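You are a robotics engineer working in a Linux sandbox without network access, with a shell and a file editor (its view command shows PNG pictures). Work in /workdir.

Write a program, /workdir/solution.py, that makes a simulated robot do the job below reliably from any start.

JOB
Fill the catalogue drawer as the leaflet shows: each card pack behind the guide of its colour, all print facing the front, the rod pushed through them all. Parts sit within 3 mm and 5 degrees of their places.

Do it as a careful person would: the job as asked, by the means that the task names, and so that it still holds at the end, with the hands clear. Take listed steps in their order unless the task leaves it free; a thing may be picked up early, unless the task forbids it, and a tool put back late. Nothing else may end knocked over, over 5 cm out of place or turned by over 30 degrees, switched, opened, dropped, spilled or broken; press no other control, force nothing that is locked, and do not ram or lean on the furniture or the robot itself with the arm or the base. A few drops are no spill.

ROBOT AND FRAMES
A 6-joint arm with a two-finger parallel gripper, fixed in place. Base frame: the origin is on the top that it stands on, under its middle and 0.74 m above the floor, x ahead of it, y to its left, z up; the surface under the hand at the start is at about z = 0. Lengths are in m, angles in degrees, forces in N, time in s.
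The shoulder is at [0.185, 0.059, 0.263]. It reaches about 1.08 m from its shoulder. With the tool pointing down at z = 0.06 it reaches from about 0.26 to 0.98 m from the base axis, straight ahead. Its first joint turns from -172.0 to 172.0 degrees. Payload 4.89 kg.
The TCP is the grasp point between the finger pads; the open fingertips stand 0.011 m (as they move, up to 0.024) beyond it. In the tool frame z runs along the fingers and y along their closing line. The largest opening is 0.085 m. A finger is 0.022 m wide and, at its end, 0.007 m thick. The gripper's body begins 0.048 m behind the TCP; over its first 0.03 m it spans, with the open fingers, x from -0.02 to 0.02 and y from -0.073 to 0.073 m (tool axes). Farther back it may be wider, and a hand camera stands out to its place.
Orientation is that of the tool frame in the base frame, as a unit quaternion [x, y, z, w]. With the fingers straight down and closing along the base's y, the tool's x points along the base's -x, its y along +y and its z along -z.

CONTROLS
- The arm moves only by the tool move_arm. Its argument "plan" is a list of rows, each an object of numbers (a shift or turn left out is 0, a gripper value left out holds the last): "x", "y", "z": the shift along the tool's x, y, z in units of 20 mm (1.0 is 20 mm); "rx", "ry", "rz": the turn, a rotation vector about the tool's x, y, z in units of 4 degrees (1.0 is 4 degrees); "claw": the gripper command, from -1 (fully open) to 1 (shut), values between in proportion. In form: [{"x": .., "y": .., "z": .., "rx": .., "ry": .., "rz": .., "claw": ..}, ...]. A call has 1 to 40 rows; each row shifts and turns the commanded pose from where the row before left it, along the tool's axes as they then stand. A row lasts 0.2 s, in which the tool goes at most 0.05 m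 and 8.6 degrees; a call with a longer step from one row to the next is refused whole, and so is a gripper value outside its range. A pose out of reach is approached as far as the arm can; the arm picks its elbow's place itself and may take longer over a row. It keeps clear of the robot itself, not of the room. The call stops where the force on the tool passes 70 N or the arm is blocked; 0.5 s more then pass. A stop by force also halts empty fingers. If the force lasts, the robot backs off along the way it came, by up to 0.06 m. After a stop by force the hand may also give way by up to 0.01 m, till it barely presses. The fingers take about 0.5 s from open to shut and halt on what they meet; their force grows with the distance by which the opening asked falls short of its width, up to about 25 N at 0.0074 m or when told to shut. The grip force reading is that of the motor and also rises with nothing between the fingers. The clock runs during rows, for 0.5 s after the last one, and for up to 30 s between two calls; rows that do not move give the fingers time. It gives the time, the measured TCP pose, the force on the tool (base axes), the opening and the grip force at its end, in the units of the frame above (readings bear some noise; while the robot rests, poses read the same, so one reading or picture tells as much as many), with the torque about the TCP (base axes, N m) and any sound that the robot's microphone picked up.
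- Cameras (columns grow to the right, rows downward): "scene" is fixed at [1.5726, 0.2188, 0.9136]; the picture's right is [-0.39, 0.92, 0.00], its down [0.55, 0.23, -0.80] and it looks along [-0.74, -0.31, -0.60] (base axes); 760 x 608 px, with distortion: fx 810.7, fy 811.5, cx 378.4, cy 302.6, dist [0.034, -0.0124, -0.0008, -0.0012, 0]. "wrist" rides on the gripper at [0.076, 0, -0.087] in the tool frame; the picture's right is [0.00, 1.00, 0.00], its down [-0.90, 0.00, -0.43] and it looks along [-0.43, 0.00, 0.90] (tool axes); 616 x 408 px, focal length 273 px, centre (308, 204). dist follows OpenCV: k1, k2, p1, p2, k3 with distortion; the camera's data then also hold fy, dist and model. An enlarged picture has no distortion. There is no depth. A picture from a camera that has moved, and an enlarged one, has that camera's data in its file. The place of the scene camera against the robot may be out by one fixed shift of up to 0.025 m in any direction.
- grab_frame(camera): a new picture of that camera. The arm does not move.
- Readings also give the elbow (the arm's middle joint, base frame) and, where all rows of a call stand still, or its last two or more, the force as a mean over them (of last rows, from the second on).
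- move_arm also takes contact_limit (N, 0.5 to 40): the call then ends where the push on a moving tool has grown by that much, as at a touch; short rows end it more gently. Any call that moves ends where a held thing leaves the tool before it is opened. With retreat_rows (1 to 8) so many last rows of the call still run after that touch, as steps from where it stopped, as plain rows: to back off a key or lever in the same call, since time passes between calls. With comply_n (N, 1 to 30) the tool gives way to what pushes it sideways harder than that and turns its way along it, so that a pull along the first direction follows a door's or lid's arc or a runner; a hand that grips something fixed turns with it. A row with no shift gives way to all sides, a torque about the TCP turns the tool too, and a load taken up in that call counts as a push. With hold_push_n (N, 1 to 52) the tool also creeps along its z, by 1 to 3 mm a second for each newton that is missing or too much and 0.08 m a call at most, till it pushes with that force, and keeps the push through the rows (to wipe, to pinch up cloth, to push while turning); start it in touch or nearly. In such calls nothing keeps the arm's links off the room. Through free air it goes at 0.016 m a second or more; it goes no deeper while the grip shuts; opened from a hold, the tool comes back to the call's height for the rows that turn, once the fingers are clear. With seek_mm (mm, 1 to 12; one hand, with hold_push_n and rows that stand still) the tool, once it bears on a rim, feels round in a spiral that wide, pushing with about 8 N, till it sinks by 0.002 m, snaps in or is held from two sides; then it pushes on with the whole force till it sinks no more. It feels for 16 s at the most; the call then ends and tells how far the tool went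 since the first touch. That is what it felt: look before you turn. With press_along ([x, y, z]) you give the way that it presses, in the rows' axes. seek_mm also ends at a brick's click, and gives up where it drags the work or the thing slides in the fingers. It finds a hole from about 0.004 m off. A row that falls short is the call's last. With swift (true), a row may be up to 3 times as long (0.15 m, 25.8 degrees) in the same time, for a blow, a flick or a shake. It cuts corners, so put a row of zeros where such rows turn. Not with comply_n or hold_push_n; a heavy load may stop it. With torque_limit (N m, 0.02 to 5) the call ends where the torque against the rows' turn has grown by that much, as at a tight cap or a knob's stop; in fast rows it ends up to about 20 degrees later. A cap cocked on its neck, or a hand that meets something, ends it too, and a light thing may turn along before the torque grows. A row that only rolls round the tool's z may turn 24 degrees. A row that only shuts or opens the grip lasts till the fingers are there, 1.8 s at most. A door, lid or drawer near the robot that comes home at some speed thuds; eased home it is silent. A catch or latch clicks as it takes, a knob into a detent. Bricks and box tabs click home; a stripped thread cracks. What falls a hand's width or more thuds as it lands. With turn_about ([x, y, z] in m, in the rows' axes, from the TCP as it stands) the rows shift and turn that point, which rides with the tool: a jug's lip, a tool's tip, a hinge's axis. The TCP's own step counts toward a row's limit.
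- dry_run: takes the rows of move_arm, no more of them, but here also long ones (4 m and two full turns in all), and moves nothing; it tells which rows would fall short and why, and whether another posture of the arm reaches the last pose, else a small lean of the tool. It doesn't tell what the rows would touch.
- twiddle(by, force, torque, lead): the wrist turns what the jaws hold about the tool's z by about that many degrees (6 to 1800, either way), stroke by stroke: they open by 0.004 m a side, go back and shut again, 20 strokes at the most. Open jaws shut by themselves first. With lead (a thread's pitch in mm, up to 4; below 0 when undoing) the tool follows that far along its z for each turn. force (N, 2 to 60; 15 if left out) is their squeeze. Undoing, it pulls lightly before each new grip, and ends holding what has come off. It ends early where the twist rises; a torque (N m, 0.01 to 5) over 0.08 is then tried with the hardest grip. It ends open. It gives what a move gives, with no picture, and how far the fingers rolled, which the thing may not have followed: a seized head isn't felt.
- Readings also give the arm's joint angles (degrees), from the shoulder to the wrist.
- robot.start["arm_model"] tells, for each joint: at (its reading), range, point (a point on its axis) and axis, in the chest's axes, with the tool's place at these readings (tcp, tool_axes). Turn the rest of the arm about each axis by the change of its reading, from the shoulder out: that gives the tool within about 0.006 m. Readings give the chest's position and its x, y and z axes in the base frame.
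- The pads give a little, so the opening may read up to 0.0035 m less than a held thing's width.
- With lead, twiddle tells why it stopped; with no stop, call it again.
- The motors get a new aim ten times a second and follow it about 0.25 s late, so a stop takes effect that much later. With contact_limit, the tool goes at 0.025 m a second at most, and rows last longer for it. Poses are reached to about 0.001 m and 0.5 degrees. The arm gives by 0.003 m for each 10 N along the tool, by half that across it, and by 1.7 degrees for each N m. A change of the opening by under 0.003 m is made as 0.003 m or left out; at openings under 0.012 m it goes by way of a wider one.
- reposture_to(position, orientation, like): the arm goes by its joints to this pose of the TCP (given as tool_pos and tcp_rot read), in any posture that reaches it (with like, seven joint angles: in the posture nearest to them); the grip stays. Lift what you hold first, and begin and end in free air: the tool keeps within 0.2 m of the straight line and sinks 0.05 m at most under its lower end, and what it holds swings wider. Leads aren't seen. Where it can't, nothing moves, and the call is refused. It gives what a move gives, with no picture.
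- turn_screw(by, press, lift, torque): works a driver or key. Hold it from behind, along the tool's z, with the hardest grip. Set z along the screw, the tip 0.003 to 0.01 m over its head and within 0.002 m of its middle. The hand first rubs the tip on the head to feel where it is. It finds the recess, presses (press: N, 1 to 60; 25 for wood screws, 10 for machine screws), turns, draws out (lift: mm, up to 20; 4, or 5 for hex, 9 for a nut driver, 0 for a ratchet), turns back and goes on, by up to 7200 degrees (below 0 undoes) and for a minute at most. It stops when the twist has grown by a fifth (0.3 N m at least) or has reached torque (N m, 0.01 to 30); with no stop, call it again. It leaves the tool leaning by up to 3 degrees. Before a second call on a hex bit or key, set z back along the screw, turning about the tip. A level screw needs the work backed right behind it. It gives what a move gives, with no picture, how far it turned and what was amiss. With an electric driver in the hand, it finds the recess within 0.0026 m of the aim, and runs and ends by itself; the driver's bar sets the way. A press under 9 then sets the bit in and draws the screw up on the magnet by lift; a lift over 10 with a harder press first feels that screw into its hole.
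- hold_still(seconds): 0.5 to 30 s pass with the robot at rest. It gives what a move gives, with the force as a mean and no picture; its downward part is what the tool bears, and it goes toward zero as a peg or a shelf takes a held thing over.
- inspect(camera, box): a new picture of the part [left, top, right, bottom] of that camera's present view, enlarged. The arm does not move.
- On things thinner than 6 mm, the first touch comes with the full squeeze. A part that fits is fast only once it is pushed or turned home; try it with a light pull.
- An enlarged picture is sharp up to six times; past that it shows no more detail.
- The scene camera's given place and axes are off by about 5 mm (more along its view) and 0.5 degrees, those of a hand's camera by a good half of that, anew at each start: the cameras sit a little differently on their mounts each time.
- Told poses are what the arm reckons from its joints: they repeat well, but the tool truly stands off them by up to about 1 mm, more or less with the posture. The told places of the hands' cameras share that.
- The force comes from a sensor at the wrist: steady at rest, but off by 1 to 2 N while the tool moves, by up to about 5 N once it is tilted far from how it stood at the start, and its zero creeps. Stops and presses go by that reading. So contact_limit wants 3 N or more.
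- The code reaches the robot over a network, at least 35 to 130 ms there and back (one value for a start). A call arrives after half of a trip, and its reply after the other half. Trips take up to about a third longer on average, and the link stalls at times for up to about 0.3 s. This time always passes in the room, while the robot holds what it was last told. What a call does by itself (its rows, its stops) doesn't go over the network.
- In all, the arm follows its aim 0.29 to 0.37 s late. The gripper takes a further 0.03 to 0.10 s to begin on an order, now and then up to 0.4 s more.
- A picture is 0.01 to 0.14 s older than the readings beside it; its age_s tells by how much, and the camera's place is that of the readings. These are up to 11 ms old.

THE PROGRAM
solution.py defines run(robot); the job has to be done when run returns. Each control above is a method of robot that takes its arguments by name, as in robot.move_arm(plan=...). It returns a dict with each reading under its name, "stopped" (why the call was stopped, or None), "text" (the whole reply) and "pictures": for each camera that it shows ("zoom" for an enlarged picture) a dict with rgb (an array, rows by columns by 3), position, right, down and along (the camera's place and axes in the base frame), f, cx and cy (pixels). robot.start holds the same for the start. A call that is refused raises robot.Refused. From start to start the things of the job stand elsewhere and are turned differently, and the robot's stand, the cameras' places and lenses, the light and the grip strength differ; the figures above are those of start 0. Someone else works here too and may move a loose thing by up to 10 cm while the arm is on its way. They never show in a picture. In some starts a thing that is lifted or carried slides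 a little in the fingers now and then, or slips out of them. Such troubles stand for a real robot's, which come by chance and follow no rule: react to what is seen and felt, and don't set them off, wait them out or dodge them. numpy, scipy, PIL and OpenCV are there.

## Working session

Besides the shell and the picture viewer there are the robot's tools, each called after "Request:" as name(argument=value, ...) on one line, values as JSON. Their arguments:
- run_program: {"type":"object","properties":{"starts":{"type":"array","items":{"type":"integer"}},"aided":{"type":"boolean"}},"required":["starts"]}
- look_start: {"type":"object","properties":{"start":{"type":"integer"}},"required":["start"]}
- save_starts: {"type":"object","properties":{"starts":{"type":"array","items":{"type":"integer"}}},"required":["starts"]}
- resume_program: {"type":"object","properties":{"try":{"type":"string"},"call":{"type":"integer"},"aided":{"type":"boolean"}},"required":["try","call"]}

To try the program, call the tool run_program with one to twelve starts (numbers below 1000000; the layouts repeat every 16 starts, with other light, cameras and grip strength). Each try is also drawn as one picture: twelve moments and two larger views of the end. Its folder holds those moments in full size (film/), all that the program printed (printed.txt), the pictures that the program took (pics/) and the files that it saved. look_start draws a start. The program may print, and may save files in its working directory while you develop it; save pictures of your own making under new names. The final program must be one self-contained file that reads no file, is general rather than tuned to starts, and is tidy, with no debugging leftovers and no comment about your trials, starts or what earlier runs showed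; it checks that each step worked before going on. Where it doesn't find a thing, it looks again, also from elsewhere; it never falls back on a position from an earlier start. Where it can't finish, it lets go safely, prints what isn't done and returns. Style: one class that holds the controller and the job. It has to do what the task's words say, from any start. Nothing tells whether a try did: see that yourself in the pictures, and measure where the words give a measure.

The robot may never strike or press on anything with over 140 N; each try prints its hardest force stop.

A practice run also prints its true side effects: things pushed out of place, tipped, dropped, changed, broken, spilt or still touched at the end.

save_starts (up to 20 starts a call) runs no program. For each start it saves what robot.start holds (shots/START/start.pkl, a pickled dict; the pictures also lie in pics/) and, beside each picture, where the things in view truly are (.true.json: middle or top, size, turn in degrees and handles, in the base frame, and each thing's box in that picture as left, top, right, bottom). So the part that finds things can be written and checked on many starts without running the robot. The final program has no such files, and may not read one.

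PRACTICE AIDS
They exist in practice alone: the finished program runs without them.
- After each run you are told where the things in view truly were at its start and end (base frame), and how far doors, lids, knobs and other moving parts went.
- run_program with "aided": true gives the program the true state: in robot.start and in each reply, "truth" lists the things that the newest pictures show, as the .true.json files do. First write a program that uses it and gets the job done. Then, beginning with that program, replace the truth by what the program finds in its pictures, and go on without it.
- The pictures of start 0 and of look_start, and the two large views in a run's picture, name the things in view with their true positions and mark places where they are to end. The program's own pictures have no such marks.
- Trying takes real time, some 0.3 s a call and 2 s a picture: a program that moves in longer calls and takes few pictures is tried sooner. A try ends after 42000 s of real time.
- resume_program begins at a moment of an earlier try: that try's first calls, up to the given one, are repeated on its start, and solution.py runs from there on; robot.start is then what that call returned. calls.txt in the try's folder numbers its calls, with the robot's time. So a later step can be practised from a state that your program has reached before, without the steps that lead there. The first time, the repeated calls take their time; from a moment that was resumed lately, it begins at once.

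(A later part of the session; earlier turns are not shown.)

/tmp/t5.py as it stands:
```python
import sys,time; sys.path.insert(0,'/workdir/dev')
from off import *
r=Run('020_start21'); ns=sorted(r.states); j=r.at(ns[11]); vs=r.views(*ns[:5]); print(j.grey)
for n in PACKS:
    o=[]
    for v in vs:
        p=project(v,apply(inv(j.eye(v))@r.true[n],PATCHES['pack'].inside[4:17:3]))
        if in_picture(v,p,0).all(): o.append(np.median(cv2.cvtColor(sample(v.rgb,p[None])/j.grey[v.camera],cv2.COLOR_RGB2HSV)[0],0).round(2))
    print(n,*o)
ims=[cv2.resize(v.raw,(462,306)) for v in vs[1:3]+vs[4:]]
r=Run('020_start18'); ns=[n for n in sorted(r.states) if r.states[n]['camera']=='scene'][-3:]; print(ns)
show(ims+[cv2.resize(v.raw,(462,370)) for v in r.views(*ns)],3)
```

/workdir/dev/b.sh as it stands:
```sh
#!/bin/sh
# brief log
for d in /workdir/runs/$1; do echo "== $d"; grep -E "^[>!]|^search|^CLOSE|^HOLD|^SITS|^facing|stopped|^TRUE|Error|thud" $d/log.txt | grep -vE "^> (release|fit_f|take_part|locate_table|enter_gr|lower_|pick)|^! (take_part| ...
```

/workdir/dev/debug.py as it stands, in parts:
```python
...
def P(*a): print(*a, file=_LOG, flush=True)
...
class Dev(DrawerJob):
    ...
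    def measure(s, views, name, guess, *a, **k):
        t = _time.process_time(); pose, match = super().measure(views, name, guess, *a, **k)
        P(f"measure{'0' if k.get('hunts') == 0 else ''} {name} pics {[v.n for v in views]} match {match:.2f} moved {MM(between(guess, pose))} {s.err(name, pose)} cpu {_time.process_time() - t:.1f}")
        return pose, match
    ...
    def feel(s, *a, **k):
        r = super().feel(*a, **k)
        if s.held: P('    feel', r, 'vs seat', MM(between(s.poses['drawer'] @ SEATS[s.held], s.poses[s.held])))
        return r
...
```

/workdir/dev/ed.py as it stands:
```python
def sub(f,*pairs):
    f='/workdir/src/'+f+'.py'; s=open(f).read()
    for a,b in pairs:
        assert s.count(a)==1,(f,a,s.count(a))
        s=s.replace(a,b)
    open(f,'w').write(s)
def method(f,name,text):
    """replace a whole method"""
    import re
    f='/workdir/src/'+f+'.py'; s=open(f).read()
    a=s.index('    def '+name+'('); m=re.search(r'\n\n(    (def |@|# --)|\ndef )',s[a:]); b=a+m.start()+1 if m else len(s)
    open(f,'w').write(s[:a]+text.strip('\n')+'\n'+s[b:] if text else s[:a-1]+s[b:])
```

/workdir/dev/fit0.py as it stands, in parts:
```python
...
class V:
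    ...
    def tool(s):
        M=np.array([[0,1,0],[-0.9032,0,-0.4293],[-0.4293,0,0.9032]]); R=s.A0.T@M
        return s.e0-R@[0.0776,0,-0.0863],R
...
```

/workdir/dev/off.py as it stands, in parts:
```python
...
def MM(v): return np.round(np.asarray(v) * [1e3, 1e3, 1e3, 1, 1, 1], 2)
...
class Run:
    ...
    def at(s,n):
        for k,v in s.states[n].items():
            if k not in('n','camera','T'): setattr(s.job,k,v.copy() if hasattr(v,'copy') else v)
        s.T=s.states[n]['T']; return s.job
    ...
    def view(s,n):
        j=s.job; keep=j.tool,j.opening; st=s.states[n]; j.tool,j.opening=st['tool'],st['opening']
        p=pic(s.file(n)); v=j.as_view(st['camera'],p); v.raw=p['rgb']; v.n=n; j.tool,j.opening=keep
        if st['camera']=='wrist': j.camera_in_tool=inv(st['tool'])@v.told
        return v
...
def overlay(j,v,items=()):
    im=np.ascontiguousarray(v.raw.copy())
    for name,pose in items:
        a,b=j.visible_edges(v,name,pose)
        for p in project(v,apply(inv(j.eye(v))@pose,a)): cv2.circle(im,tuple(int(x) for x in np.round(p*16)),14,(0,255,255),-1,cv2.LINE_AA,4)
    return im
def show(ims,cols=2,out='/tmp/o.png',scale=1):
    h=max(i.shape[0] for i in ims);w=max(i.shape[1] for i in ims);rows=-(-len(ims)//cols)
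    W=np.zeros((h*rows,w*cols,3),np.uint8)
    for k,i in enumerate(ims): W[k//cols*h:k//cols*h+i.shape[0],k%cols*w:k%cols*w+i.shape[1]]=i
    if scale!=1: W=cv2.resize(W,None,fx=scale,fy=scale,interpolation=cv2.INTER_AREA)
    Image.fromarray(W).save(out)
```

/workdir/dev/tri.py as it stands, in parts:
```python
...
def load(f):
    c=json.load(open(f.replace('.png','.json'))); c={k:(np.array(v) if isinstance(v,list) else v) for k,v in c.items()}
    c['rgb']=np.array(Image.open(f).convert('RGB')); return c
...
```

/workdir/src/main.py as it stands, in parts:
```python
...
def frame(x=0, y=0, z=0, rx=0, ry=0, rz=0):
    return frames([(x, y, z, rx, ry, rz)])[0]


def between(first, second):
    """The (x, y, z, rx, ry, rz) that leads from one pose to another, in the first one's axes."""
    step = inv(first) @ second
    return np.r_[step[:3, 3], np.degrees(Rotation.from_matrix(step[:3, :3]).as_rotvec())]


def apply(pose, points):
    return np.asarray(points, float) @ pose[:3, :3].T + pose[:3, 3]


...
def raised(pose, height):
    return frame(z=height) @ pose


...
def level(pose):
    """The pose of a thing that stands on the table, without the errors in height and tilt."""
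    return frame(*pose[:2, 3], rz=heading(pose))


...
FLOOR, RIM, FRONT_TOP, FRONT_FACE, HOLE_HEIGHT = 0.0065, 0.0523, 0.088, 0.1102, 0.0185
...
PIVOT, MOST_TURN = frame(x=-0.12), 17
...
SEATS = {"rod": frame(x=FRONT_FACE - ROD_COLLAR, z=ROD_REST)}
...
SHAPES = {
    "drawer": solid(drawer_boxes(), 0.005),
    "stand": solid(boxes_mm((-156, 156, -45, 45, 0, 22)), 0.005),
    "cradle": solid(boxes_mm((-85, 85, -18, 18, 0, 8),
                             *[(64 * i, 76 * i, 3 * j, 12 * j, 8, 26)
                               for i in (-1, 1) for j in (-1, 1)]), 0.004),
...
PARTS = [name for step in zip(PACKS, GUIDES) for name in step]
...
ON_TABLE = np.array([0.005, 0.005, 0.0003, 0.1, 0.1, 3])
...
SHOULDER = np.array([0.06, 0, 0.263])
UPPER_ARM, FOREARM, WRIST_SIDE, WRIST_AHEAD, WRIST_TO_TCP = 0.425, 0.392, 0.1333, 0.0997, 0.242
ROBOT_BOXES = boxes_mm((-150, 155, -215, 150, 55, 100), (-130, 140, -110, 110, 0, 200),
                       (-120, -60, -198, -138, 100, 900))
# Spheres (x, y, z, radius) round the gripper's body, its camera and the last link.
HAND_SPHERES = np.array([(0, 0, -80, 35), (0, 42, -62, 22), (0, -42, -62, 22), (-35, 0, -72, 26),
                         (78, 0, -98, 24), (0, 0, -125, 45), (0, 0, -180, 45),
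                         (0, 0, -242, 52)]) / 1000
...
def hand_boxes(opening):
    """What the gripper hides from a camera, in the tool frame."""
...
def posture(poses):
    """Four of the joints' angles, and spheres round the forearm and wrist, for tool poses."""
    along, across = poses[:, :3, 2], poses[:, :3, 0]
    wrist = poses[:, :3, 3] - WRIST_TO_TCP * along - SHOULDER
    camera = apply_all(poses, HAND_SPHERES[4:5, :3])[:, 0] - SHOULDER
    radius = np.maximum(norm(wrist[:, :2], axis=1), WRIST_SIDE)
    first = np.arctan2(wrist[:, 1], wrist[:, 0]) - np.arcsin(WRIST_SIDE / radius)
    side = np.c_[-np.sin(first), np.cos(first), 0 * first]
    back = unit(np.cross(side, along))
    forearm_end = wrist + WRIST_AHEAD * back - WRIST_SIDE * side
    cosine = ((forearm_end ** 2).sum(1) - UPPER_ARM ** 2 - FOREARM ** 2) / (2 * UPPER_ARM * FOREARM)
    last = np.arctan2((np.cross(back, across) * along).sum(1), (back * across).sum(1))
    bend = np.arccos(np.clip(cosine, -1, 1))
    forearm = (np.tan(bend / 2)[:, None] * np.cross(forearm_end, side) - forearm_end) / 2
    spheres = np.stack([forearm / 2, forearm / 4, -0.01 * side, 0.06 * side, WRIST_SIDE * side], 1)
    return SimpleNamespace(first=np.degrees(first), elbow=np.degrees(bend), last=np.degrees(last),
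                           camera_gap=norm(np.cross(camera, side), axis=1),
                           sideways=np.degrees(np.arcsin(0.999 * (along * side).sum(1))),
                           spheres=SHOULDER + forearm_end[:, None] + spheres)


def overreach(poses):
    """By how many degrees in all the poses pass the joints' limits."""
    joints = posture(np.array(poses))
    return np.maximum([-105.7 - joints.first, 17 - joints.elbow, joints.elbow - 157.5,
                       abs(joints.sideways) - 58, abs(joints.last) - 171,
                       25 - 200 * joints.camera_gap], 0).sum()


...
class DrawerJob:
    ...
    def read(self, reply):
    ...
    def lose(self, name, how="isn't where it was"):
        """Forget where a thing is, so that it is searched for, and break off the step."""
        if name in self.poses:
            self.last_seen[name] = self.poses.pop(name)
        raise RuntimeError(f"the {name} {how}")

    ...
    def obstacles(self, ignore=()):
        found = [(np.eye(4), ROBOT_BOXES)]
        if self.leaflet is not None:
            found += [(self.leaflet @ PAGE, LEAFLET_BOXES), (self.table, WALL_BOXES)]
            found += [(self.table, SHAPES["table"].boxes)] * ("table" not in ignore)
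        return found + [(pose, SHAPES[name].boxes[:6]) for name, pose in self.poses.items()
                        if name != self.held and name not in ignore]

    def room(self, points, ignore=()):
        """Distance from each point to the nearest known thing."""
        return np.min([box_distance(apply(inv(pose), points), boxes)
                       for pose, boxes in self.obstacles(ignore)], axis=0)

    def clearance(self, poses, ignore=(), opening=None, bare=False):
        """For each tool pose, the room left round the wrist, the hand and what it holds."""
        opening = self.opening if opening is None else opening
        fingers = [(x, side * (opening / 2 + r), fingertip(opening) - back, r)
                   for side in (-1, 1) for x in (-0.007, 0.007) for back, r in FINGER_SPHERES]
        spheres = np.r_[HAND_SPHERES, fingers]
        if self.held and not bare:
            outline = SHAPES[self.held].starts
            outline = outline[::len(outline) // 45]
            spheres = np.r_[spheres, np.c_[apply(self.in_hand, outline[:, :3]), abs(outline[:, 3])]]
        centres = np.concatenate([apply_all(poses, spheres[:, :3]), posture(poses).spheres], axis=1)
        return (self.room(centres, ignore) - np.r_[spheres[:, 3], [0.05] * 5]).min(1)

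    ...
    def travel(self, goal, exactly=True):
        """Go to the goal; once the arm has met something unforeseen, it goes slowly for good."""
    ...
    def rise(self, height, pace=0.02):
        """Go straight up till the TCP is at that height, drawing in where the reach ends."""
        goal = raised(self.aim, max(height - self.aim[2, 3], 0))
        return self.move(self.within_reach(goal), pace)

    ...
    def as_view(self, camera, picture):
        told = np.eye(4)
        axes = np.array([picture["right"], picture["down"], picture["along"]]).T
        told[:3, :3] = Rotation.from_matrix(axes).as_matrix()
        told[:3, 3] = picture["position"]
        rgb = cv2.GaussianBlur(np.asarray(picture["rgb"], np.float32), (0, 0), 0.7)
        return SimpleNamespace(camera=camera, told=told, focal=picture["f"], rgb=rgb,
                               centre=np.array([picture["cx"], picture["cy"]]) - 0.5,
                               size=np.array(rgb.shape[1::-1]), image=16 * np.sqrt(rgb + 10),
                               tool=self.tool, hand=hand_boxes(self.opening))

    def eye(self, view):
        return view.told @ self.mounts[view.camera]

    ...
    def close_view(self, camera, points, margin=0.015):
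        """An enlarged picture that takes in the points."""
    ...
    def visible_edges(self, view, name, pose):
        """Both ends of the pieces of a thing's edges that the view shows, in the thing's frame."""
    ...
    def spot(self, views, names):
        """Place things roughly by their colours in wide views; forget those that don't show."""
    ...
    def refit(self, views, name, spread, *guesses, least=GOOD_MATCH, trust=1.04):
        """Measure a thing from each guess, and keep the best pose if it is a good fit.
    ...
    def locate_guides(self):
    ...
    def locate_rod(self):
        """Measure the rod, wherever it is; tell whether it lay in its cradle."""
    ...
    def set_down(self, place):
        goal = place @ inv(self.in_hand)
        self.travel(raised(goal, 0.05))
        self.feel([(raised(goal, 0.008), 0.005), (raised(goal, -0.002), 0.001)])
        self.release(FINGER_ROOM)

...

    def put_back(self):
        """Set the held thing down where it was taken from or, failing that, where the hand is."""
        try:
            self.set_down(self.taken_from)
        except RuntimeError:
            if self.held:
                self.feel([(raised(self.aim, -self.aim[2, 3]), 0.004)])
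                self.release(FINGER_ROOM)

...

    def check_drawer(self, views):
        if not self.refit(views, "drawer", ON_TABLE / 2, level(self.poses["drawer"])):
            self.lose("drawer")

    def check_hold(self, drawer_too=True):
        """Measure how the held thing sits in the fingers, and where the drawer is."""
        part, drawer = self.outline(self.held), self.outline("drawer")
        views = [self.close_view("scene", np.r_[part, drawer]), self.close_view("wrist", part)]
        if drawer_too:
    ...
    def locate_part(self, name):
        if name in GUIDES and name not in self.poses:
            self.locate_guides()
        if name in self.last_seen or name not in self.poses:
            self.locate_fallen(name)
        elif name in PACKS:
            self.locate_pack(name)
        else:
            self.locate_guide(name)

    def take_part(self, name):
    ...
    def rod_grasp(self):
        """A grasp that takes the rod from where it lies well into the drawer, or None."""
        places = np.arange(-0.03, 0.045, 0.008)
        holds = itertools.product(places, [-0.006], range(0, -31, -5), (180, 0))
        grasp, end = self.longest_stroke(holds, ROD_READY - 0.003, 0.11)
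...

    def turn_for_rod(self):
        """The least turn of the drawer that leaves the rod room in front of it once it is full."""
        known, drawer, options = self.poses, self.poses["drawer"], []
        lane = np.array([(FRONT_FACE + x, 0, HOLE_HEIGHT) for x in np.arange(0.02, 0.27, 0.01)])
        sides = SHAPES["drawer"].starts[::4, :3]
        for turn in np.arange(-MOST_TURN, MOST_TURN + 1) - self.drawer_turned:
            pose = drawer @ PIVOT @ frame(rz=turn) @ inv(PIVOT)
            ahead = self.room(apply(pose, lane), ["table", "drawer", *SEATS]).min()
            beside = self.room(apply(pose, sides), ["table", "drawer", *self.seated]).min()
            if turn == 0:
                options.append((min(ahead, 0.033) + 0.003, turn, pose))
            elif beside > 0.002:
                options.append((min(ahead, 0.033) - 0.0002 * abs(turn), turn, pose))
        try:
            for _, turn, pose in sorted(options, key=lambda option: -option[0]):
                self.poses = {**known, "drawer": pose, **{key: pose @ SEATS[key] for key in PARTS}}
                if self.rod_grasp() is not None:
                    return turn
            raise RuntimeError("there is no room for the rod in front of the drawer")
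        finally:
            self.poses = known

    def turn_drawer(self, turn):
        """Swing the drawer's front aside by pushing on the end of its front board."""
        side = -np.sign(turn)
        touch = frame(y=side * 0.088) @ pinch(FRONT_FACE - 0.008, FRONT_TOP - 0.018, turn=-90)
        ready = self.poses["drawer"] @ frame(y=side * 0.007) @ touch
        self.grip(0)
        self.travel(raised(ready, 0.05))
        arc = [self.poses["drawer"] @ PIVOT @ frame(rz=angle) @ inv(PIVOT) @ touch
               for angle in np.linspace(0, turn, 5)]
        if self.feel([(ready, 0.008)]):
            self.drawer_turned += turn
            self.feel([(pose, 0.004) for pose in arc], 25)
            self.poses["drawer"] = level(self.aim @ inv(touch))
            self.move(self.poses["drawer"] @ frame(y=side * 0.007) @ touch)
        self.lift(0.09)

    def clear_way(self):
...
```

```bash
cd /workdir/dev && python3 - <<'E'
from off import *
R=Run('075_start234'); j=R.at(365)
v=R.view(365); a=overlay(j,v,[('drawer',j.poses['drawer'])])
j=R.at(360); v=R.view(360); b=overlay(j,v,[('drawer',j.poses['drawer'])])
show([a,b])
E
```

```text
(no output)
```

View /tmp/o.png

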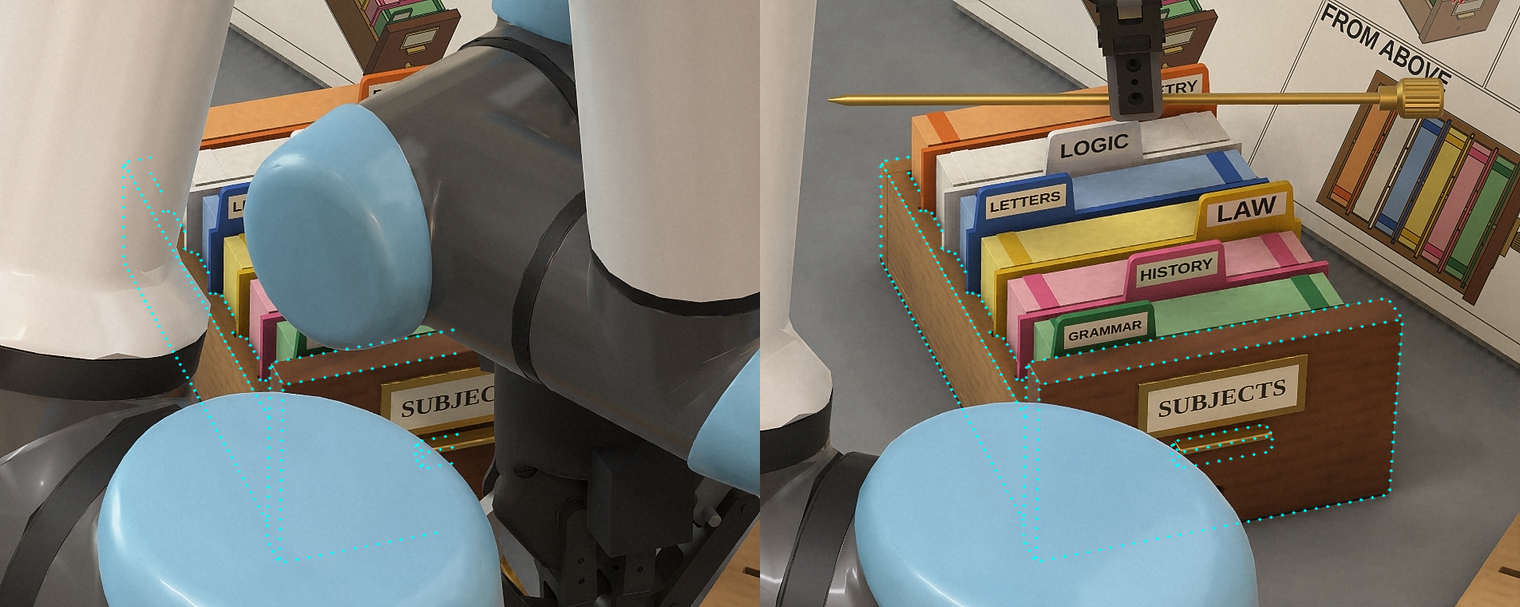

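```bash
cd /workdir && python3 - <<'E'
import pickle,glob,json,numpy as np
rows=[]
for f in glob.glob('shots/*/start.pkl'):
    s=pickle.load(open(f,'rb')); n=int(f.split('/')[1]); rows.append((n%16,n,np.round(s['pictures']['scene']['position'],2)))
for f in glob.glob('runs/07[35]*/pics/000_scene.json'):
    n=int(f.split('/')[1].split('start')[1]); rows.append((n%16,n,np.round(json.load(open(f))['position'],2)))
import itertools
for k,g in itertools.groupby(sorted(rows,key=lambda r:r[:2]),key=lambda r:r[0]):
    print(k,' | '.join(f"{n}:{p[0]:.2f},{p[1]:.2f},{p[2]:.2f}" for _,n,p in g))
E
```

```text
0 0:1.57,0.22,0.91 | 112:1.28,0.19,0.71 | 128:1.17,0.20,1.25 | 224:1.30,0.10,0.73
1 1:1.25,0.11,0.70 | 113:0.99,0.25,0.87 | 129:1.04,0.01,0.95 | 225:1.32,0.53,0.91
2 2:1.02,0.33,0.85 | 114:1.04,0.40,0.77 | 130:0.86,0.29,0.97 | 226:1.21,0.13,0.78
3 3:1.13,0.12,0.74 | 115:1.20,0.04,0.67 | 131:1.03,0.09,0.86 | 227:1.23,0.15,0.55
4 4:1.23,0.23,0.64 | 100:1.21,0.24,0.66 | 116:1.48,0.13,0.98 | 132:1.26,0.01,0.71 | 228:1.20,0.03,0.79
5 5:1.25,0.15,0.69 | 101:1.21,-0.01,0.83 | 117:1.20,0.07,0.81 | 133:1.42,0.45,0.88 | 213:1.23,0.08,0.76 | 213:1.23,0.08,0.76 | 229:0.96,0.23,0.90
6 6:1.05,0.19,0.89 | 102:1.08,-0.03,0.94 | 118:1.22,0.01,0.79 | 134:1.15,0.09,0.80 | 214:1.49,0.16,0.97 | 230:1.02,0.13,0.94
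7 7:1.19,0.08,0.72 | 103:1.01,0.11,0.88 | 119:0.92,0.16,0.94 | 135:0.96,0.12,0.93 | 215:1.03,0.02,0.92 | 231:1.24,0.01,0.69
8 8:1.50,0.10,0.88 | 104:1.07,-0.09,0.90 | 120:0.92,0.28,0.86 | 136:1.04,-0.00,0.91 | 216:1.41,0.17,0.98 | 232:1.61,0.26,1.35
9 9:1.20,0.10,0.76 | 105:1.09,-0.06,0.94 | 121:1.16,-0.08,0.85 | 137:1.17,-0.10,0.87 | 217:1.58,0.06,0.87 | 233:1.32,0.57,0.84
10 10:1.17,-0.07,0.80 | 106:1.13,0.24,0.68 | 122:1.43,0.48,1.41 | 138:0.93,0.15,0.93 | 218:1.85,0.26,1.04 | 234:-0.73,0.66,1.11
11 11:0.91,0.14,0.96 | 107:0.98,0.01,0.96 | 123:1.24,0.45,0.99 | 139:1.38,0.16,1.00 | 219:1.09,-0.01,0.88 | 219:1.09,-0.01,0.88
12 12:1.02,0.09,0.93 | 108:1.20,-0.05,0.80 | 124:0.91,0.12,0.99 | 220:1.09,-0.01,0.91
13 13:1.55,0.25,0.84 | 109:1.18,0.25,1.23 | 125:1.30,0.06,0.67 | 221:1.36,0.07,1.15
14 14:1.18,-0.08,0.80 | 110:0.95,0.02,0.97 | 126:1.05,0.34,0.66 | 222:1.16,0.35,1.13
15 15:1.21,0.04,0.70 | 111:1.23,-0.01,0.70 | 127:-0.12,-0.05,0.82 | 223:1.03,0.15,0.84
```

```bash
cd /workdir && sh dev/b.sh 075_start225 22; grep -nE "^!" runs/075_start225/log.txt | head -8; cat dev/t5.py; cat dev/ed.py
```

```text
== /workdir/runs/075_start225
> get_bearings [] (after call 0)
> survey [] (after call 0)
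search drawer score 0.97 at [ 489.83 -292.17    0.  ] ERR [-2.2  5.8  0. ] yaw -177.0 tilt 0 cpu 0.3
search leaflet score 0.63 at [ 559.64 -546.75    0.  ] ERR [-7.6 -7.7 -0. ] yaw -3.5 tilt 0 cpu 0.4
search stand score 0.89 at [ 186.55 -339.56    0.  ] ERR [-9.5  1.4  0. ] yaw -3.0 tilt 0 cpu 0.5
search cradle score 0.98 at [323.41 -80.97   0.  ] ERR [6.4 1.  0. ] yaw -178.8 tilt 0 cpu 0.6
search orange pack score 0.97 at [ 855.85 -264.31    0.  ] ERR [-1.1 -0.3 -0.5] yaw -179.9 tilt 0 cpu 0.3
search white pack score 0.94 at [ 733.17 -163.6     0.  ] ERR [ 3.2  1.4 -0.5] yaw -1.7 tilt 0 cpu 1.0
search blue pack score 0.99 at [ 865.08 -366.23    0.  ] ERR [ 2.1  1.8 -0.5] yaw 178.7 tilt 0 cpu 1.0
search yellow pack score 0.99 at [ 723.51 -376.49    0.  ] ERR [ 1.5  0.5 -0.5] yaw 179.9 tilt 0 cpu 0.3
search pink pack score 0.98 at [ 911.08 -127.24    0.  ] ERR [-4.9 -3.2 -0.5] yaw -1.0 tilt 0 cpu 0.4
search green pack score 0.89 at [ 692.6  -289.61    0.  ] ERR [-1.4  2.4 -0.5] yaw 179.5 tilt 0 cpu 0.3
> plan_ahead [] (after call 20)
> locate_guides [] (after call 20)
> locate_rod [] (after call 24)
> clear_way [] (after call 28)
> locate_drawer [] (after call 28)
> turn_drawer [np.int64(-5)] (after call 32)
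> locate_drawer [] (after call 37)
! clear_way: RuntimeError('there is no room for the rod in front of the drawer')
> file_part ['orange pack'] (after call 42)
> locate_pack ['orange pack'] (after call 42)
97:! clear_way: RuntimeError('there is no room for the rod in front of the drawer')
708:! clear_way: RuntimeError('there is no room for the rod in front of the drawer')
709:! take_rod: RuntimeError('there is no room for the rod in front of the drawer')
710:! start_rod: RuntimeError('there is no room for the rod in front of the drawer')
711:! thread_rod: RuntimeError('there is no room for the rod in front of the drawer')
734:! clear_way: RuntimeError('there is no room for the rod in front of the drawer')
735:! take_rod: RuntimeError('there is no room for the rod in front of the drawer')
736:! start_rod: RuntimeError('there is no room for the rod in front of the drawer')
import sys,time; sys.path.insert(0,'/workdir/dev')
from off import *
r=Run('073_start216'); j=r.at(17); j.pace=.045
rng=np.random.default_rng(1)
def setup(s):
    T=true_poses(s); j.leaflet=T.pop('leaflet'); j.table=frame(*j.leaflet[:2,3]+[0,.01],rz=180); j.poses=T; j.held=None; j.drawer_turned=0; j.seated=[]
    return T
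def moved(T,name='drawer'):
    while True:
        a=rng.uniform(0,6.283); d=rng.uniform(.04,.1)
        p=frame(d*np.cos(a),d*np.sin(a))@T[name]@frame(rz=rng.uniform(-20,20))
        if j.room(apply(p,SHAPES[name].starts[:,:3]),['table',name]).min()>.004: T[name]=p; return np.round([d*np.cos(a)*1e3,d*np.sin(a)*1e3,heading(p)])
if __name__=='__main__':
  ok=0
  for k in range(48):
    T=setup(k%16); m=moved(T); t=time.time()
    try: res=j.turn_for_rod(); ok+=1
    except RuntimeError: res=None
    print(k%16,m,res,round(time.time()-t,1),end=' | ')
  print(ok)
def sub(f,*pairs):
    f='/workdir/src/'+f+'.py'; s=open(f).read()
    for a,b in pairs:
        assert s.count(a)==1,(f,a,s.count(a))
        s=s.replace(a,b)
    open(f,'w').write(s)
def method(f,name,text):
    """replace a whole method"""
    import re
    f='/workdir/src/'+f+'.py'; s=open(f).read()
    a=s.index('    def '+name+'('); m=re.search(r'\n\n(    (def |@|# --)|\ndef )',s[a:]); b=a+m.start()+1 if m else len(s)
    open(f,'w').write(s[:a]+text.strip('\n')+'\n'+s[b:] if text else s[:a-1]+s[b:])
```

View /workdir/runs/075_start225/film.png

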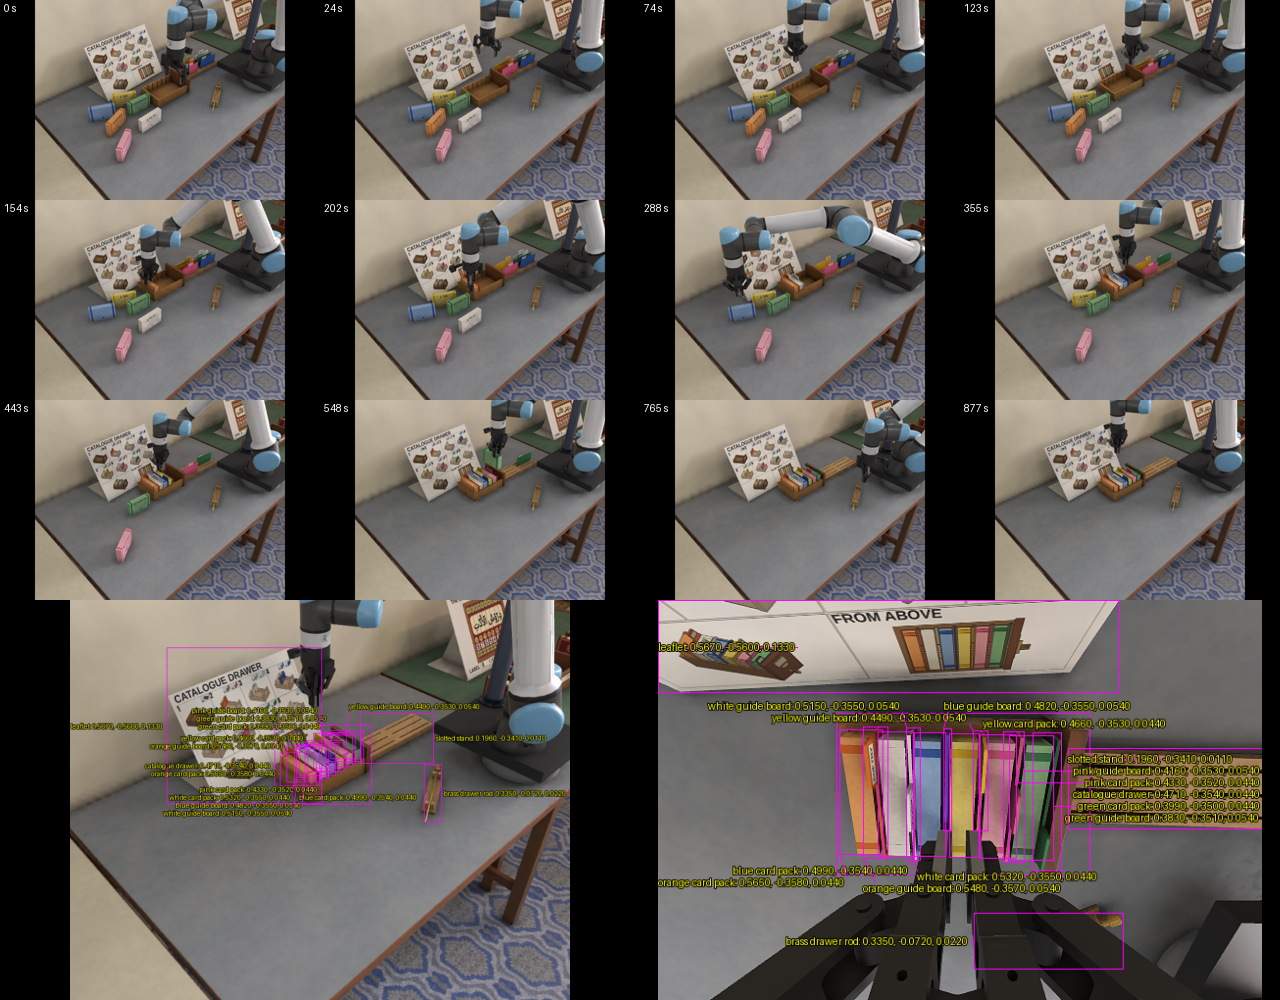

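```bash
cd /workdir && sed -n 78,97p runs/075_start225/log.txt | cut -c1-200; cd dev; python3 - <<'E'
from off import *
R=Run('075_start225'); n=[k for k in R.states if k<=42][-1]; j=R.at(n)
print(j.drawer_turned)
known,drawer=j.poses,j.poses['drawer']
lane = np.array([(FRONT_FACE + x, 0, HOLE_HEIGHT) for x in np.arange(0.02, 0.27, 0.01)])
sides = SHAPES["drawer"].starts[::4, :3]
for turn in range(-21,22,3):
    j.poses=known
    pose = drawer @ PIVOT @ frame(rz=turn) @ inv(PIVOT)
    ahead = j.room(apply(pose, lane), ["table", "drawer", *SEATS]).min()
    beside = j.room(apply(pose, sides), ["table", "drawer", *j.seated]).min()
    j.poses = {**known, "drawer": pose, **{key: pose @ SEATS[key] for key in PARTS}}
    print(turn, round(ahead*1e3), round(beside*1e3), j.rod_grasp() is not None)
E
time python3 t5.py
```

```text
measure drawer pics [30, 32] match 0.79 moved [-16.67  -0.07  -0.2   -0.02   0.01  -0.06] ERR [-0.4  0.4 -0.2] yaw -0.0 tilt 0 cpu 0.7
> turn_drawer [np.int64(-5)] (after call 32)
  #33 t=74 move 1  p=[ 524.2 -347.2  218.1] w=0.0 F=[-0.2, 0.2, -0.8] M=[-0.05, -0.03, 0.01]   
  #34 t=79 move 21  p=[ 384.2 -387.   144.4] w=0.0 F=[0.3, 0.3, -0.4] M=[-0.02, 0.05, 0.03]   
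  #35 t=81 move 8 {'contact_limit': 4} p=[ 384.4 -387.4  106.1] w=0.0 F=[0.3, 0.0, 0.3] M=[-0.05, 0.02, 0.02] stopped in row 7: the force on the tool changed by as much as was asked; the commanded pos
  #36 t=83 move 5  p=[ 384.1 -386.9  131.1] w=0.0 F=[0.2, 0.1, -0.8] M=[-0.02, 0.04, 0.01]   
  #37 t=84 move 5  p=[ 383.9 -386.7  195.6] w=0.0 F=[0.0, -0.3, -0.5] M=[0.05, -0.02, 0.01]   
> locate_drawer [] (after call 37)
  #38 t=90 move 23  p=[ 504.6 -339.7  217.9] w=0.0 F=[-0.1, 0.2, -0.4] M=[-0.03, -0.02, 0.01]   
  #40 t=95 move 22  p=[ 497.8 -258.6  217.4] w=0.0 F=[-0.1, 0.0, -0.5] M=[0.0, -0.02, 0.02]   
measure0 drawer pics [39, 41] match 0.03 moved [ 1.09  0.11 -0.12 -0.   -0.02  0.44] ERR [18.5 56.3 -0.1] yaw -0.6 tilt 0 cpu 0.0
measure drawer pics [39, 41] match 0.13 moved [18.6   2.81  0.26  0.    0.08  1.16] ERR [ 0.8 54.6  0.3] yaw 0.1 tilt 0 cpu 0.6
measure drawer pics [39, 41] match 0.13 moved [35.11  1.36  0.27 -0.01  0.08  1.16] ERR [ 0.8 56.   0.3] yaw 0.1 tilt 0 cpu 0.6
measure drawer pics [39, 41] match 0.03 moved [ 4.02 -2.34 -0.06  0.01 -0.01  1.4 ] ERR [48.6 57.2 -0.1] yaw 0.4 tilt 0 cpu 0.5
measure drawer pics [39, 41] match 0.13 moved [ 2.21 -3.26  0.27  0.    0.08  1.15] ERR [ 1.  60.6  0.3] yaw 0.1 tilt 0 cpu 0.6
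measure drawer pics [39, 41] match 0.81 moved [17.39 57.14 -0.11  0.04  0.04  1.09] ERR [-0.9  0.3 -0.1] yaw 0.1 tilt 0 cpu 0.7
measure drawer pics [39, 41] match 0.80 moved [33.87 57.13 -0.16  0.02  0.02  1.09] ERR [-0.8  0.3 -0.2] yaw 0.1 tilt 0 cpu 0.6
measure drawer pics [39, 41] match 0.37 moved [-15.81  55.77  -0.51  -0.11  -0.01   1.07] ERR [65.3 -2.  -0.5] yaw 0.1 tilt 0 cpu 0.6
measure drawer pics [39, 41] match 0.81 moved [ 0.9  57.14 -0.08  0.04  0.04  1.09] ERR [-0.9  0.3 -0.1] yaw 0.1 tilt 0 cpu 0.7
! clear_way: RuntimeError('there is no room for the rod in front of the drawer')
0
-21 12 8 True
-18 23 9 True
-15 37 11 True
-12 37 13 True
-9 37 15 True
-6 37 17 True
-3 24 18 True
0 10 20 False
3 -4 20 False
6 -4 21 False
9 -4 21 False
12 -4 22 False
15 -3 22 False
18 -3 20 False
21 0 16 True
0 [  30.  -57. -178.] -13 1.6 | 1 [-42.  77. 169.] 0 1.0 | 2 [  16.   53. -174.] -8 1.2 | 3 [  -8.   49. -152.] 10 0.8 | 4 [  16.   42. -169.] -12 1.1 | 5 [ 60. -71. 174.] 9 1.8 | 6 [ -6.  40. 159.] 0 1.1 | 7 [ 48. -11. 178.] -3 1.2 | 8 [   2.   86. -180.] -5 1.5 | 9 [ -18.  -47. -175.] -17 1.6 | 10 [-40.  61. 147.] 14 11.0 | 11 [ 24.  59. 170.] 2 1.0 | 12 [ -23.   59. -160.] -16 1.0 | 13 [  30.   95. -175.] 0 1.7 | 14 [ -1. -67. 160.] -10 1.8 | 15 [-20.  85. 170.] 1 1.3 | 0 [  11.  -71. -176.] -17 1.6 | 1 [ -11.   45. -173.] -5 1.5 | 2 [ 14.  63. 175.] 0 1.3 | 3 [ 20. -39. 173.] 16 0.8 | 4 [  1. -44. 164.] -2 1.1 | 5 [-12.  72. 177.] 0 0.6 | 6 [ 66. -14. 166.] -3 1.1 | 7 [ 40.  17. 167.] 0 1.1 | 8 [ -29.   32. -162.] 6 1.4 | 9 [ -10.   74. -159.] -11 1.6 | 10 [ -6.  57. 172.] 0 1.4 | 11 [ -43.   21. -160.] -12 0.4 | 12 [ -22.   94. -160.] -10 0.9 | 13 [ 12.  58. 177.] 0 1.6 | 14 [ 37.  67. 154.] 11 0.9 | 15 [-28. -60. 177.] 8 1.2 | 0 [ -15.  -56. -179.] -14 1.5 | 1 [ -4.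  63. 178.] 0 1.4 | 2 [ 31.  47. 173.] 0 1.2 | 3 [ -16.  -72. -174.] 2 0.8 | 4 [  3. -59. 171.] -10 1.1 | 5 [ -21.  -81. -173.] 0 1.7 | 6 [-10.  77. 165.] 0 1.0 | 7 [ 51.  36. 177.] 0 1.1 | 8 [  19.   71. -157.] 5 1.4 | 9 [ -41.   43. -162.] -12 1.6 | 10 [-35.  74. 161.] 6 9.2 | 11 [ -47.   -5. -178.] -7 0.7 | 12 [-46.  56. 177.] -4 0.9 | 13 [ 12.  60. 170.] 2 1.6 | 14 [   4.   42. -177.] -6 0.8 | 15 [ -26.   37. -174.] -11 1.1 | 48
real	1m17.514s
user	1m15.907s
sys	0m0.101s
```

```bash
cd /workdir/dev; python3 - <<'E'
from off import *
R=Run('075_start225'); n=[k for k in R.states if k>42][0]; j=R.at(n)
print(j.drawer_turned, MM(between(j.poses['drawer'],j.poses['stand'])))
known,drawer=j.poses,j.poses['drawer']
lane = np.array([(FRONT_FACE + x, 0, HOLE_HEIGHT) for x in np.arange(0.02, 0.27, 0.01)])
sides = SHAPES["drawer"].starts[::4, :3]
for turn in range(-23,24,2):
    j.poses=known
    pose = drawer @ PIVOT @ frame(rz=turn) @ inv(PIVOT)
    ahead = j.room(apply(pose, lane), ["table", "drawer", *SEATS]).min()
    beside = j.room(apply(pose, sides), ["table", "drawer", *j.seated]).min()
    j.poses = {**known, "drawer": pose, **{key: pose @ SEATS[key] for key in PARTS}}
    print(turn, round(ahead*1e3), round(beside*1e3,1), j.rod_grasp() is not None)
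E
cat mover.py; python3 mover.py | tail -20
```

```text
0 [276.4   -3.98   0.26  -0.08  -0.16   0.07]
-23 37 -1.6 True
-21 37 -2.1 True
-19 33 -2.3 True
-17 24 -2.3 True
-15 16 -1.9 True
-13 7 -1.3 True
-11 -1 -0.3 False
-9 -4 0.9 False
-7 -4 4.6 False
-5 -4 5.8 False
-3 -4 8.4 False
-1 -4 9.5 False
1 -4 9.6 False
3 -4 7.5 False
5 -4 5.9 False
7 -3 2.6 False
9 -2 1.0 False
11 7 -0.3 True
13 15 -3.4 True
15 24 -7.0 True
17 32 -10.6 True
19 39 -16.5 True
21 30 -22.3 True
23 23 -28.0 True
import sys,pickle,glob,numpy as np
for d in sorted(glob.glob('/workdir/runs/'+sys.argv[1])):
    if not glob.glob(d+'/states.pkl'): continue
    S=pickle.load(open(d+'/states.pkl','rb')); last={}; touched=set(); out=[]
    for st in S:
        touched.add(st['held'])
        for n,t in st['T'].items():
            if n in last and n not in touched and np.linalg.norm(np.subtract(t['centre'],last[n]))>.004: out.append((st['n'],n,np.round(np.subtract(t['centre'],last[n])*1e3).tolist()))
            last[n]=t['centre']
    if out: print(d[14:],out)Traceback (most recent call last):
  File "/workdir/dev/mover.py", line 2, in <module>
    for d in sorted(glob.glob('/workdir/runs/'+sys.argv[1])):
                                               ~~~~~~~~^^^
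IndexError: list index out of range
```

```bash
cd /workdir && cp -r src src_v75 && cd dev && python3 - <<'E'
from ed import *
sub('a',
('''                       (-120, -60, -198, -138, 100, 900))
''','''                       (-120, -60, -198, -138, 100, 900))
# The elbow has to keep this far from the post on the robot's stand.
POST, POST_ROOM = np.array([-0.09, -0.158]), 0.101
'''),
('''UPPER_ARM, FOREARM, WRIST_SIDE, WRIST_AHEAD, WRIST_TO_TCP = 0.425, 0.392, 0.1333, 0.0997, 0.242
''','''UPPER_ARM, UPPER_ARM_SIDE, FOREARM = 0.425, 0.138, 0.392
WRIST_SIDE, WRIST_AHEAD, WRIST_TO_TCP, LINK_RADIUS = 0.1333, 0.0997, 0.242, 0.05
'''),
('''    """Four of the joints' angles, and spheres round the forearm and wrist, for tool poses."""
''','''    """For tool poses: four joint angles, the arm's bends, and spheres round forearm and wrist."""
'''),
('''    return SimpleNamespace(first=np.degrees(first), elbow''','''    elbow, beside = forearm_end + forearm, UPPER_ARM_SIDE * side
    bends = np.stack([0 * side, beside, elbow + beside, elbow, forearm_end,
                      forearm_end + WRIST_SIDE * side, wrist], 1)
    return SimpleNamespace(first=np.degrees(first), elbow'''),
('''                           sideways=np.degrees(np.arcsin(0.999 * (along * side).sum(1))),
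                           spheres=SHOULDER + forearm_end[:, None] + spheres)
''','''                           post_gap=norm((SHOULDER + elbow)[:, :2] - POST, axis=1),
                           sideways=np.degrees(np.arcsin(0.999 * (along * side).sum(1))),
                           spheres=SHOULDER + forearm_end[:, None] + spheres,
                           bends=SHOULDER + bends)


def arm_boxes(tool):
    """What the arm's links hide from a camera, as a chain of cubes."""
    bends = posture(tool[None]).bends[0]
    middles = np.concatenate([np.linspace(a, b, 2 + int(norm(b - a) / 0.08))
                              for a, b in zip(bends, bends[1:])])
    return np.stack([middles - LINK_RADIUS, middles + LINK_RADIUS], axis=1)
'''),
('''                       25 - 200 * joints.camera_gap], 0).sum()''','''                       25 - 200 * joints.camera_gap, 200 * (POST_ROOM - joints.post_gap)], 0).sum()'''),
('''np.r_[spheres[:, 3], [0.05] * 5]).min(1)''','''np.r_[spheres[:, 3], [LINK_RADIUS] * 5]).min(1)'''),
('''                               tool=self.tool, hand=hand_boxes(self.opening))''','''                               tool=self.tool, hand=hand_boxes(self.opening),
                               body=np.r_[ROBOT_BOXES, arm_boxes(self.tool)])'''),
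('''(np.eye(4), ROBOT_BOXES)]
        covers +=''','''(np.eye(4), view.body)]
        covers +='''),
)
method('c','put_back','''
    def free_place(self):
        """The held thing's pose, shifted down to a spot on the table that has room and reach."""
        def merit(shift):
            room = self.room(outline + shift, ["table"]).min()
            return min(room, 0.1) - overreach([frame(*shift) @ self.tool])

        outline = self.outline(self.held)
        spots = self.middle + self.random.uniform(-1, 1, (200, 2)) * [0.35, 0.2]
        shifts = np.c_[spots - outline[:, :2].mean(0), np.full(200, -outline[:, 2].min())]
        return frame(*max(shifts, key=merit)) @ self.poses[self.held]

    def put_back(self):
        """Set the held thing down where it was taken from or, failing that, on a free spot."""
        try:
            self.set_down(self.taken_from)
        except RuntimeError:
            if self.held:
                self.set_down(self.free_place())
''')
method('c','check_drawer','''
    def check_drawer(self, views):
        """Make sure that the drawer is still in its place, unless the arm hides most of it."""
        pose = level(self.poses["drawer"])
        shown = sum(len(self.visible_edges(view, "drawer", pose)[0]) for view in views)
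        if shown > 60 and not self.refit(views, "drawer", ON_TABLE / 2, pose):
            self.lose("drawer")
''')
sub('e',
('''            elif beside > 0.002:
                options.append((min(ahead, 0.033) - 0.0002 * abs(turn), turn, pose))
''','''            elif beside > -0.009:
                # As a last resort, the drawer may shove a neighbour by a few millimetres.
                shove = max(0.002 - beside, 0)
                options.append((min(ahead, 0.033) - 0.0002 * abs(turn) - 8 * shove, turn, pose))
'''),
('''        self.travel(raised(ready, 0.05))
''','''        self.travel(raised(ready, 0.05))
        self.check_drawer([self.close_view("scene", self.outline("drawer"))])
'''),
('''        try:
            self.locate_guides()
            self.locate_rod()
            self.clear_way()
        except RuntimeError as trouble:
            print(f"Left for later: {trouble}.")
            self.rise(0.23)
''','''        for _ in range(3):
            try:
                self.locate_guides()
                self.locate_rod()
                return self.clear_way()
            except RuntimeError as trouble:
                print(f"While making room for the rod: {trouble}.")
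                self.rise(0.23)
'''))
s=open('debug.py').read()
s=s.replace("if s.held: P('    feel'","if s.held and 'drawer' in s.poses: P('    feel'")
open('debug.py','w').write(s)
E
python3 - <<'E'
from off import *
R=Run('075_start234'); j=R.at(365)
v=R.view(365); a=overlay(j,v,[('drawer',j.poses['drawer'])]); print(len(j.visible_edges(v,'drawer',j.poses['drawer'])[0]), j.measure([v],'drawer',j.poses['drawer'],ON_TABLE/2)[1])
j=R.at(360); v=R.view(360); b=overlay(j,v,[('drawer',j.poses['drawer'])]); print(len(j.visible_edges(v,'drawer',j.poses['drawer'])[0]), j.measure([v],'drawer',j.poses['drawer'],ON_TABLE/2)[1])
show([a,b],scale=.6)
import glob
for d in sorted(glob.glob('/workdir/runs/075_*')):
    R=Run(d.split('/')[-1]); out=[]
    for n,st in R.states.items():
        if st['camera']=='scene' and 'drawer' in st['poses'] and len(st['seated'])==12:
            j=R.at(n); v=R.view(n); out.append((len(j.visible_edges(v,'drawer',j.poses['drawer'])[0]), round(float(j.measure([v],'drawer',j.poses['drawer'],ON_TABLE/2,hunts=0)[1]),2)))
    print(R.start,out)
E
```

```text
45 0.6113266275400037
250 0.7868000176908053
213 [(347, 0.89), (351, 0.9), (351, 0.9), (351, 0.91), (351, 0.91)]
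219 [(328, 0.88), (354, 0.88), (354, 0.86), (354, 0.87)]
225 []
226 [(322, 0.9), (351, 0.91), (351, 0.91), (351, 0.9), (351, 0.9), (351, 0.9), (351, 0.91)]
227 [(314, 0.91), (324, 0.92), (324, 0.94), (324, 0.94)]
228 [(324, 0.87), (353, 0.87), (353, 0.87), (353, 0.86), (353, 0.86), (353, 0.87)]
229 [(337, 0.84), (357, 0.82), (357, 0.83), (357, 0.83), (357, 0.83)]
230 [(357, 0.89), (361, 0.9), (361, 0.89), (361, 0.89), (361, 0.9), (361, 0.9)]
231 []
232 [(334, 0.92), (362, 0.91), (362, 0.92), (362, 0.92)]
233 [(333, 0.86), (355, 0.86), (355, 0.87), (355, 0.86)]
234 [(250, 0.79), (45, 0.6), (233, 0.79), (43, 0.61)]
```

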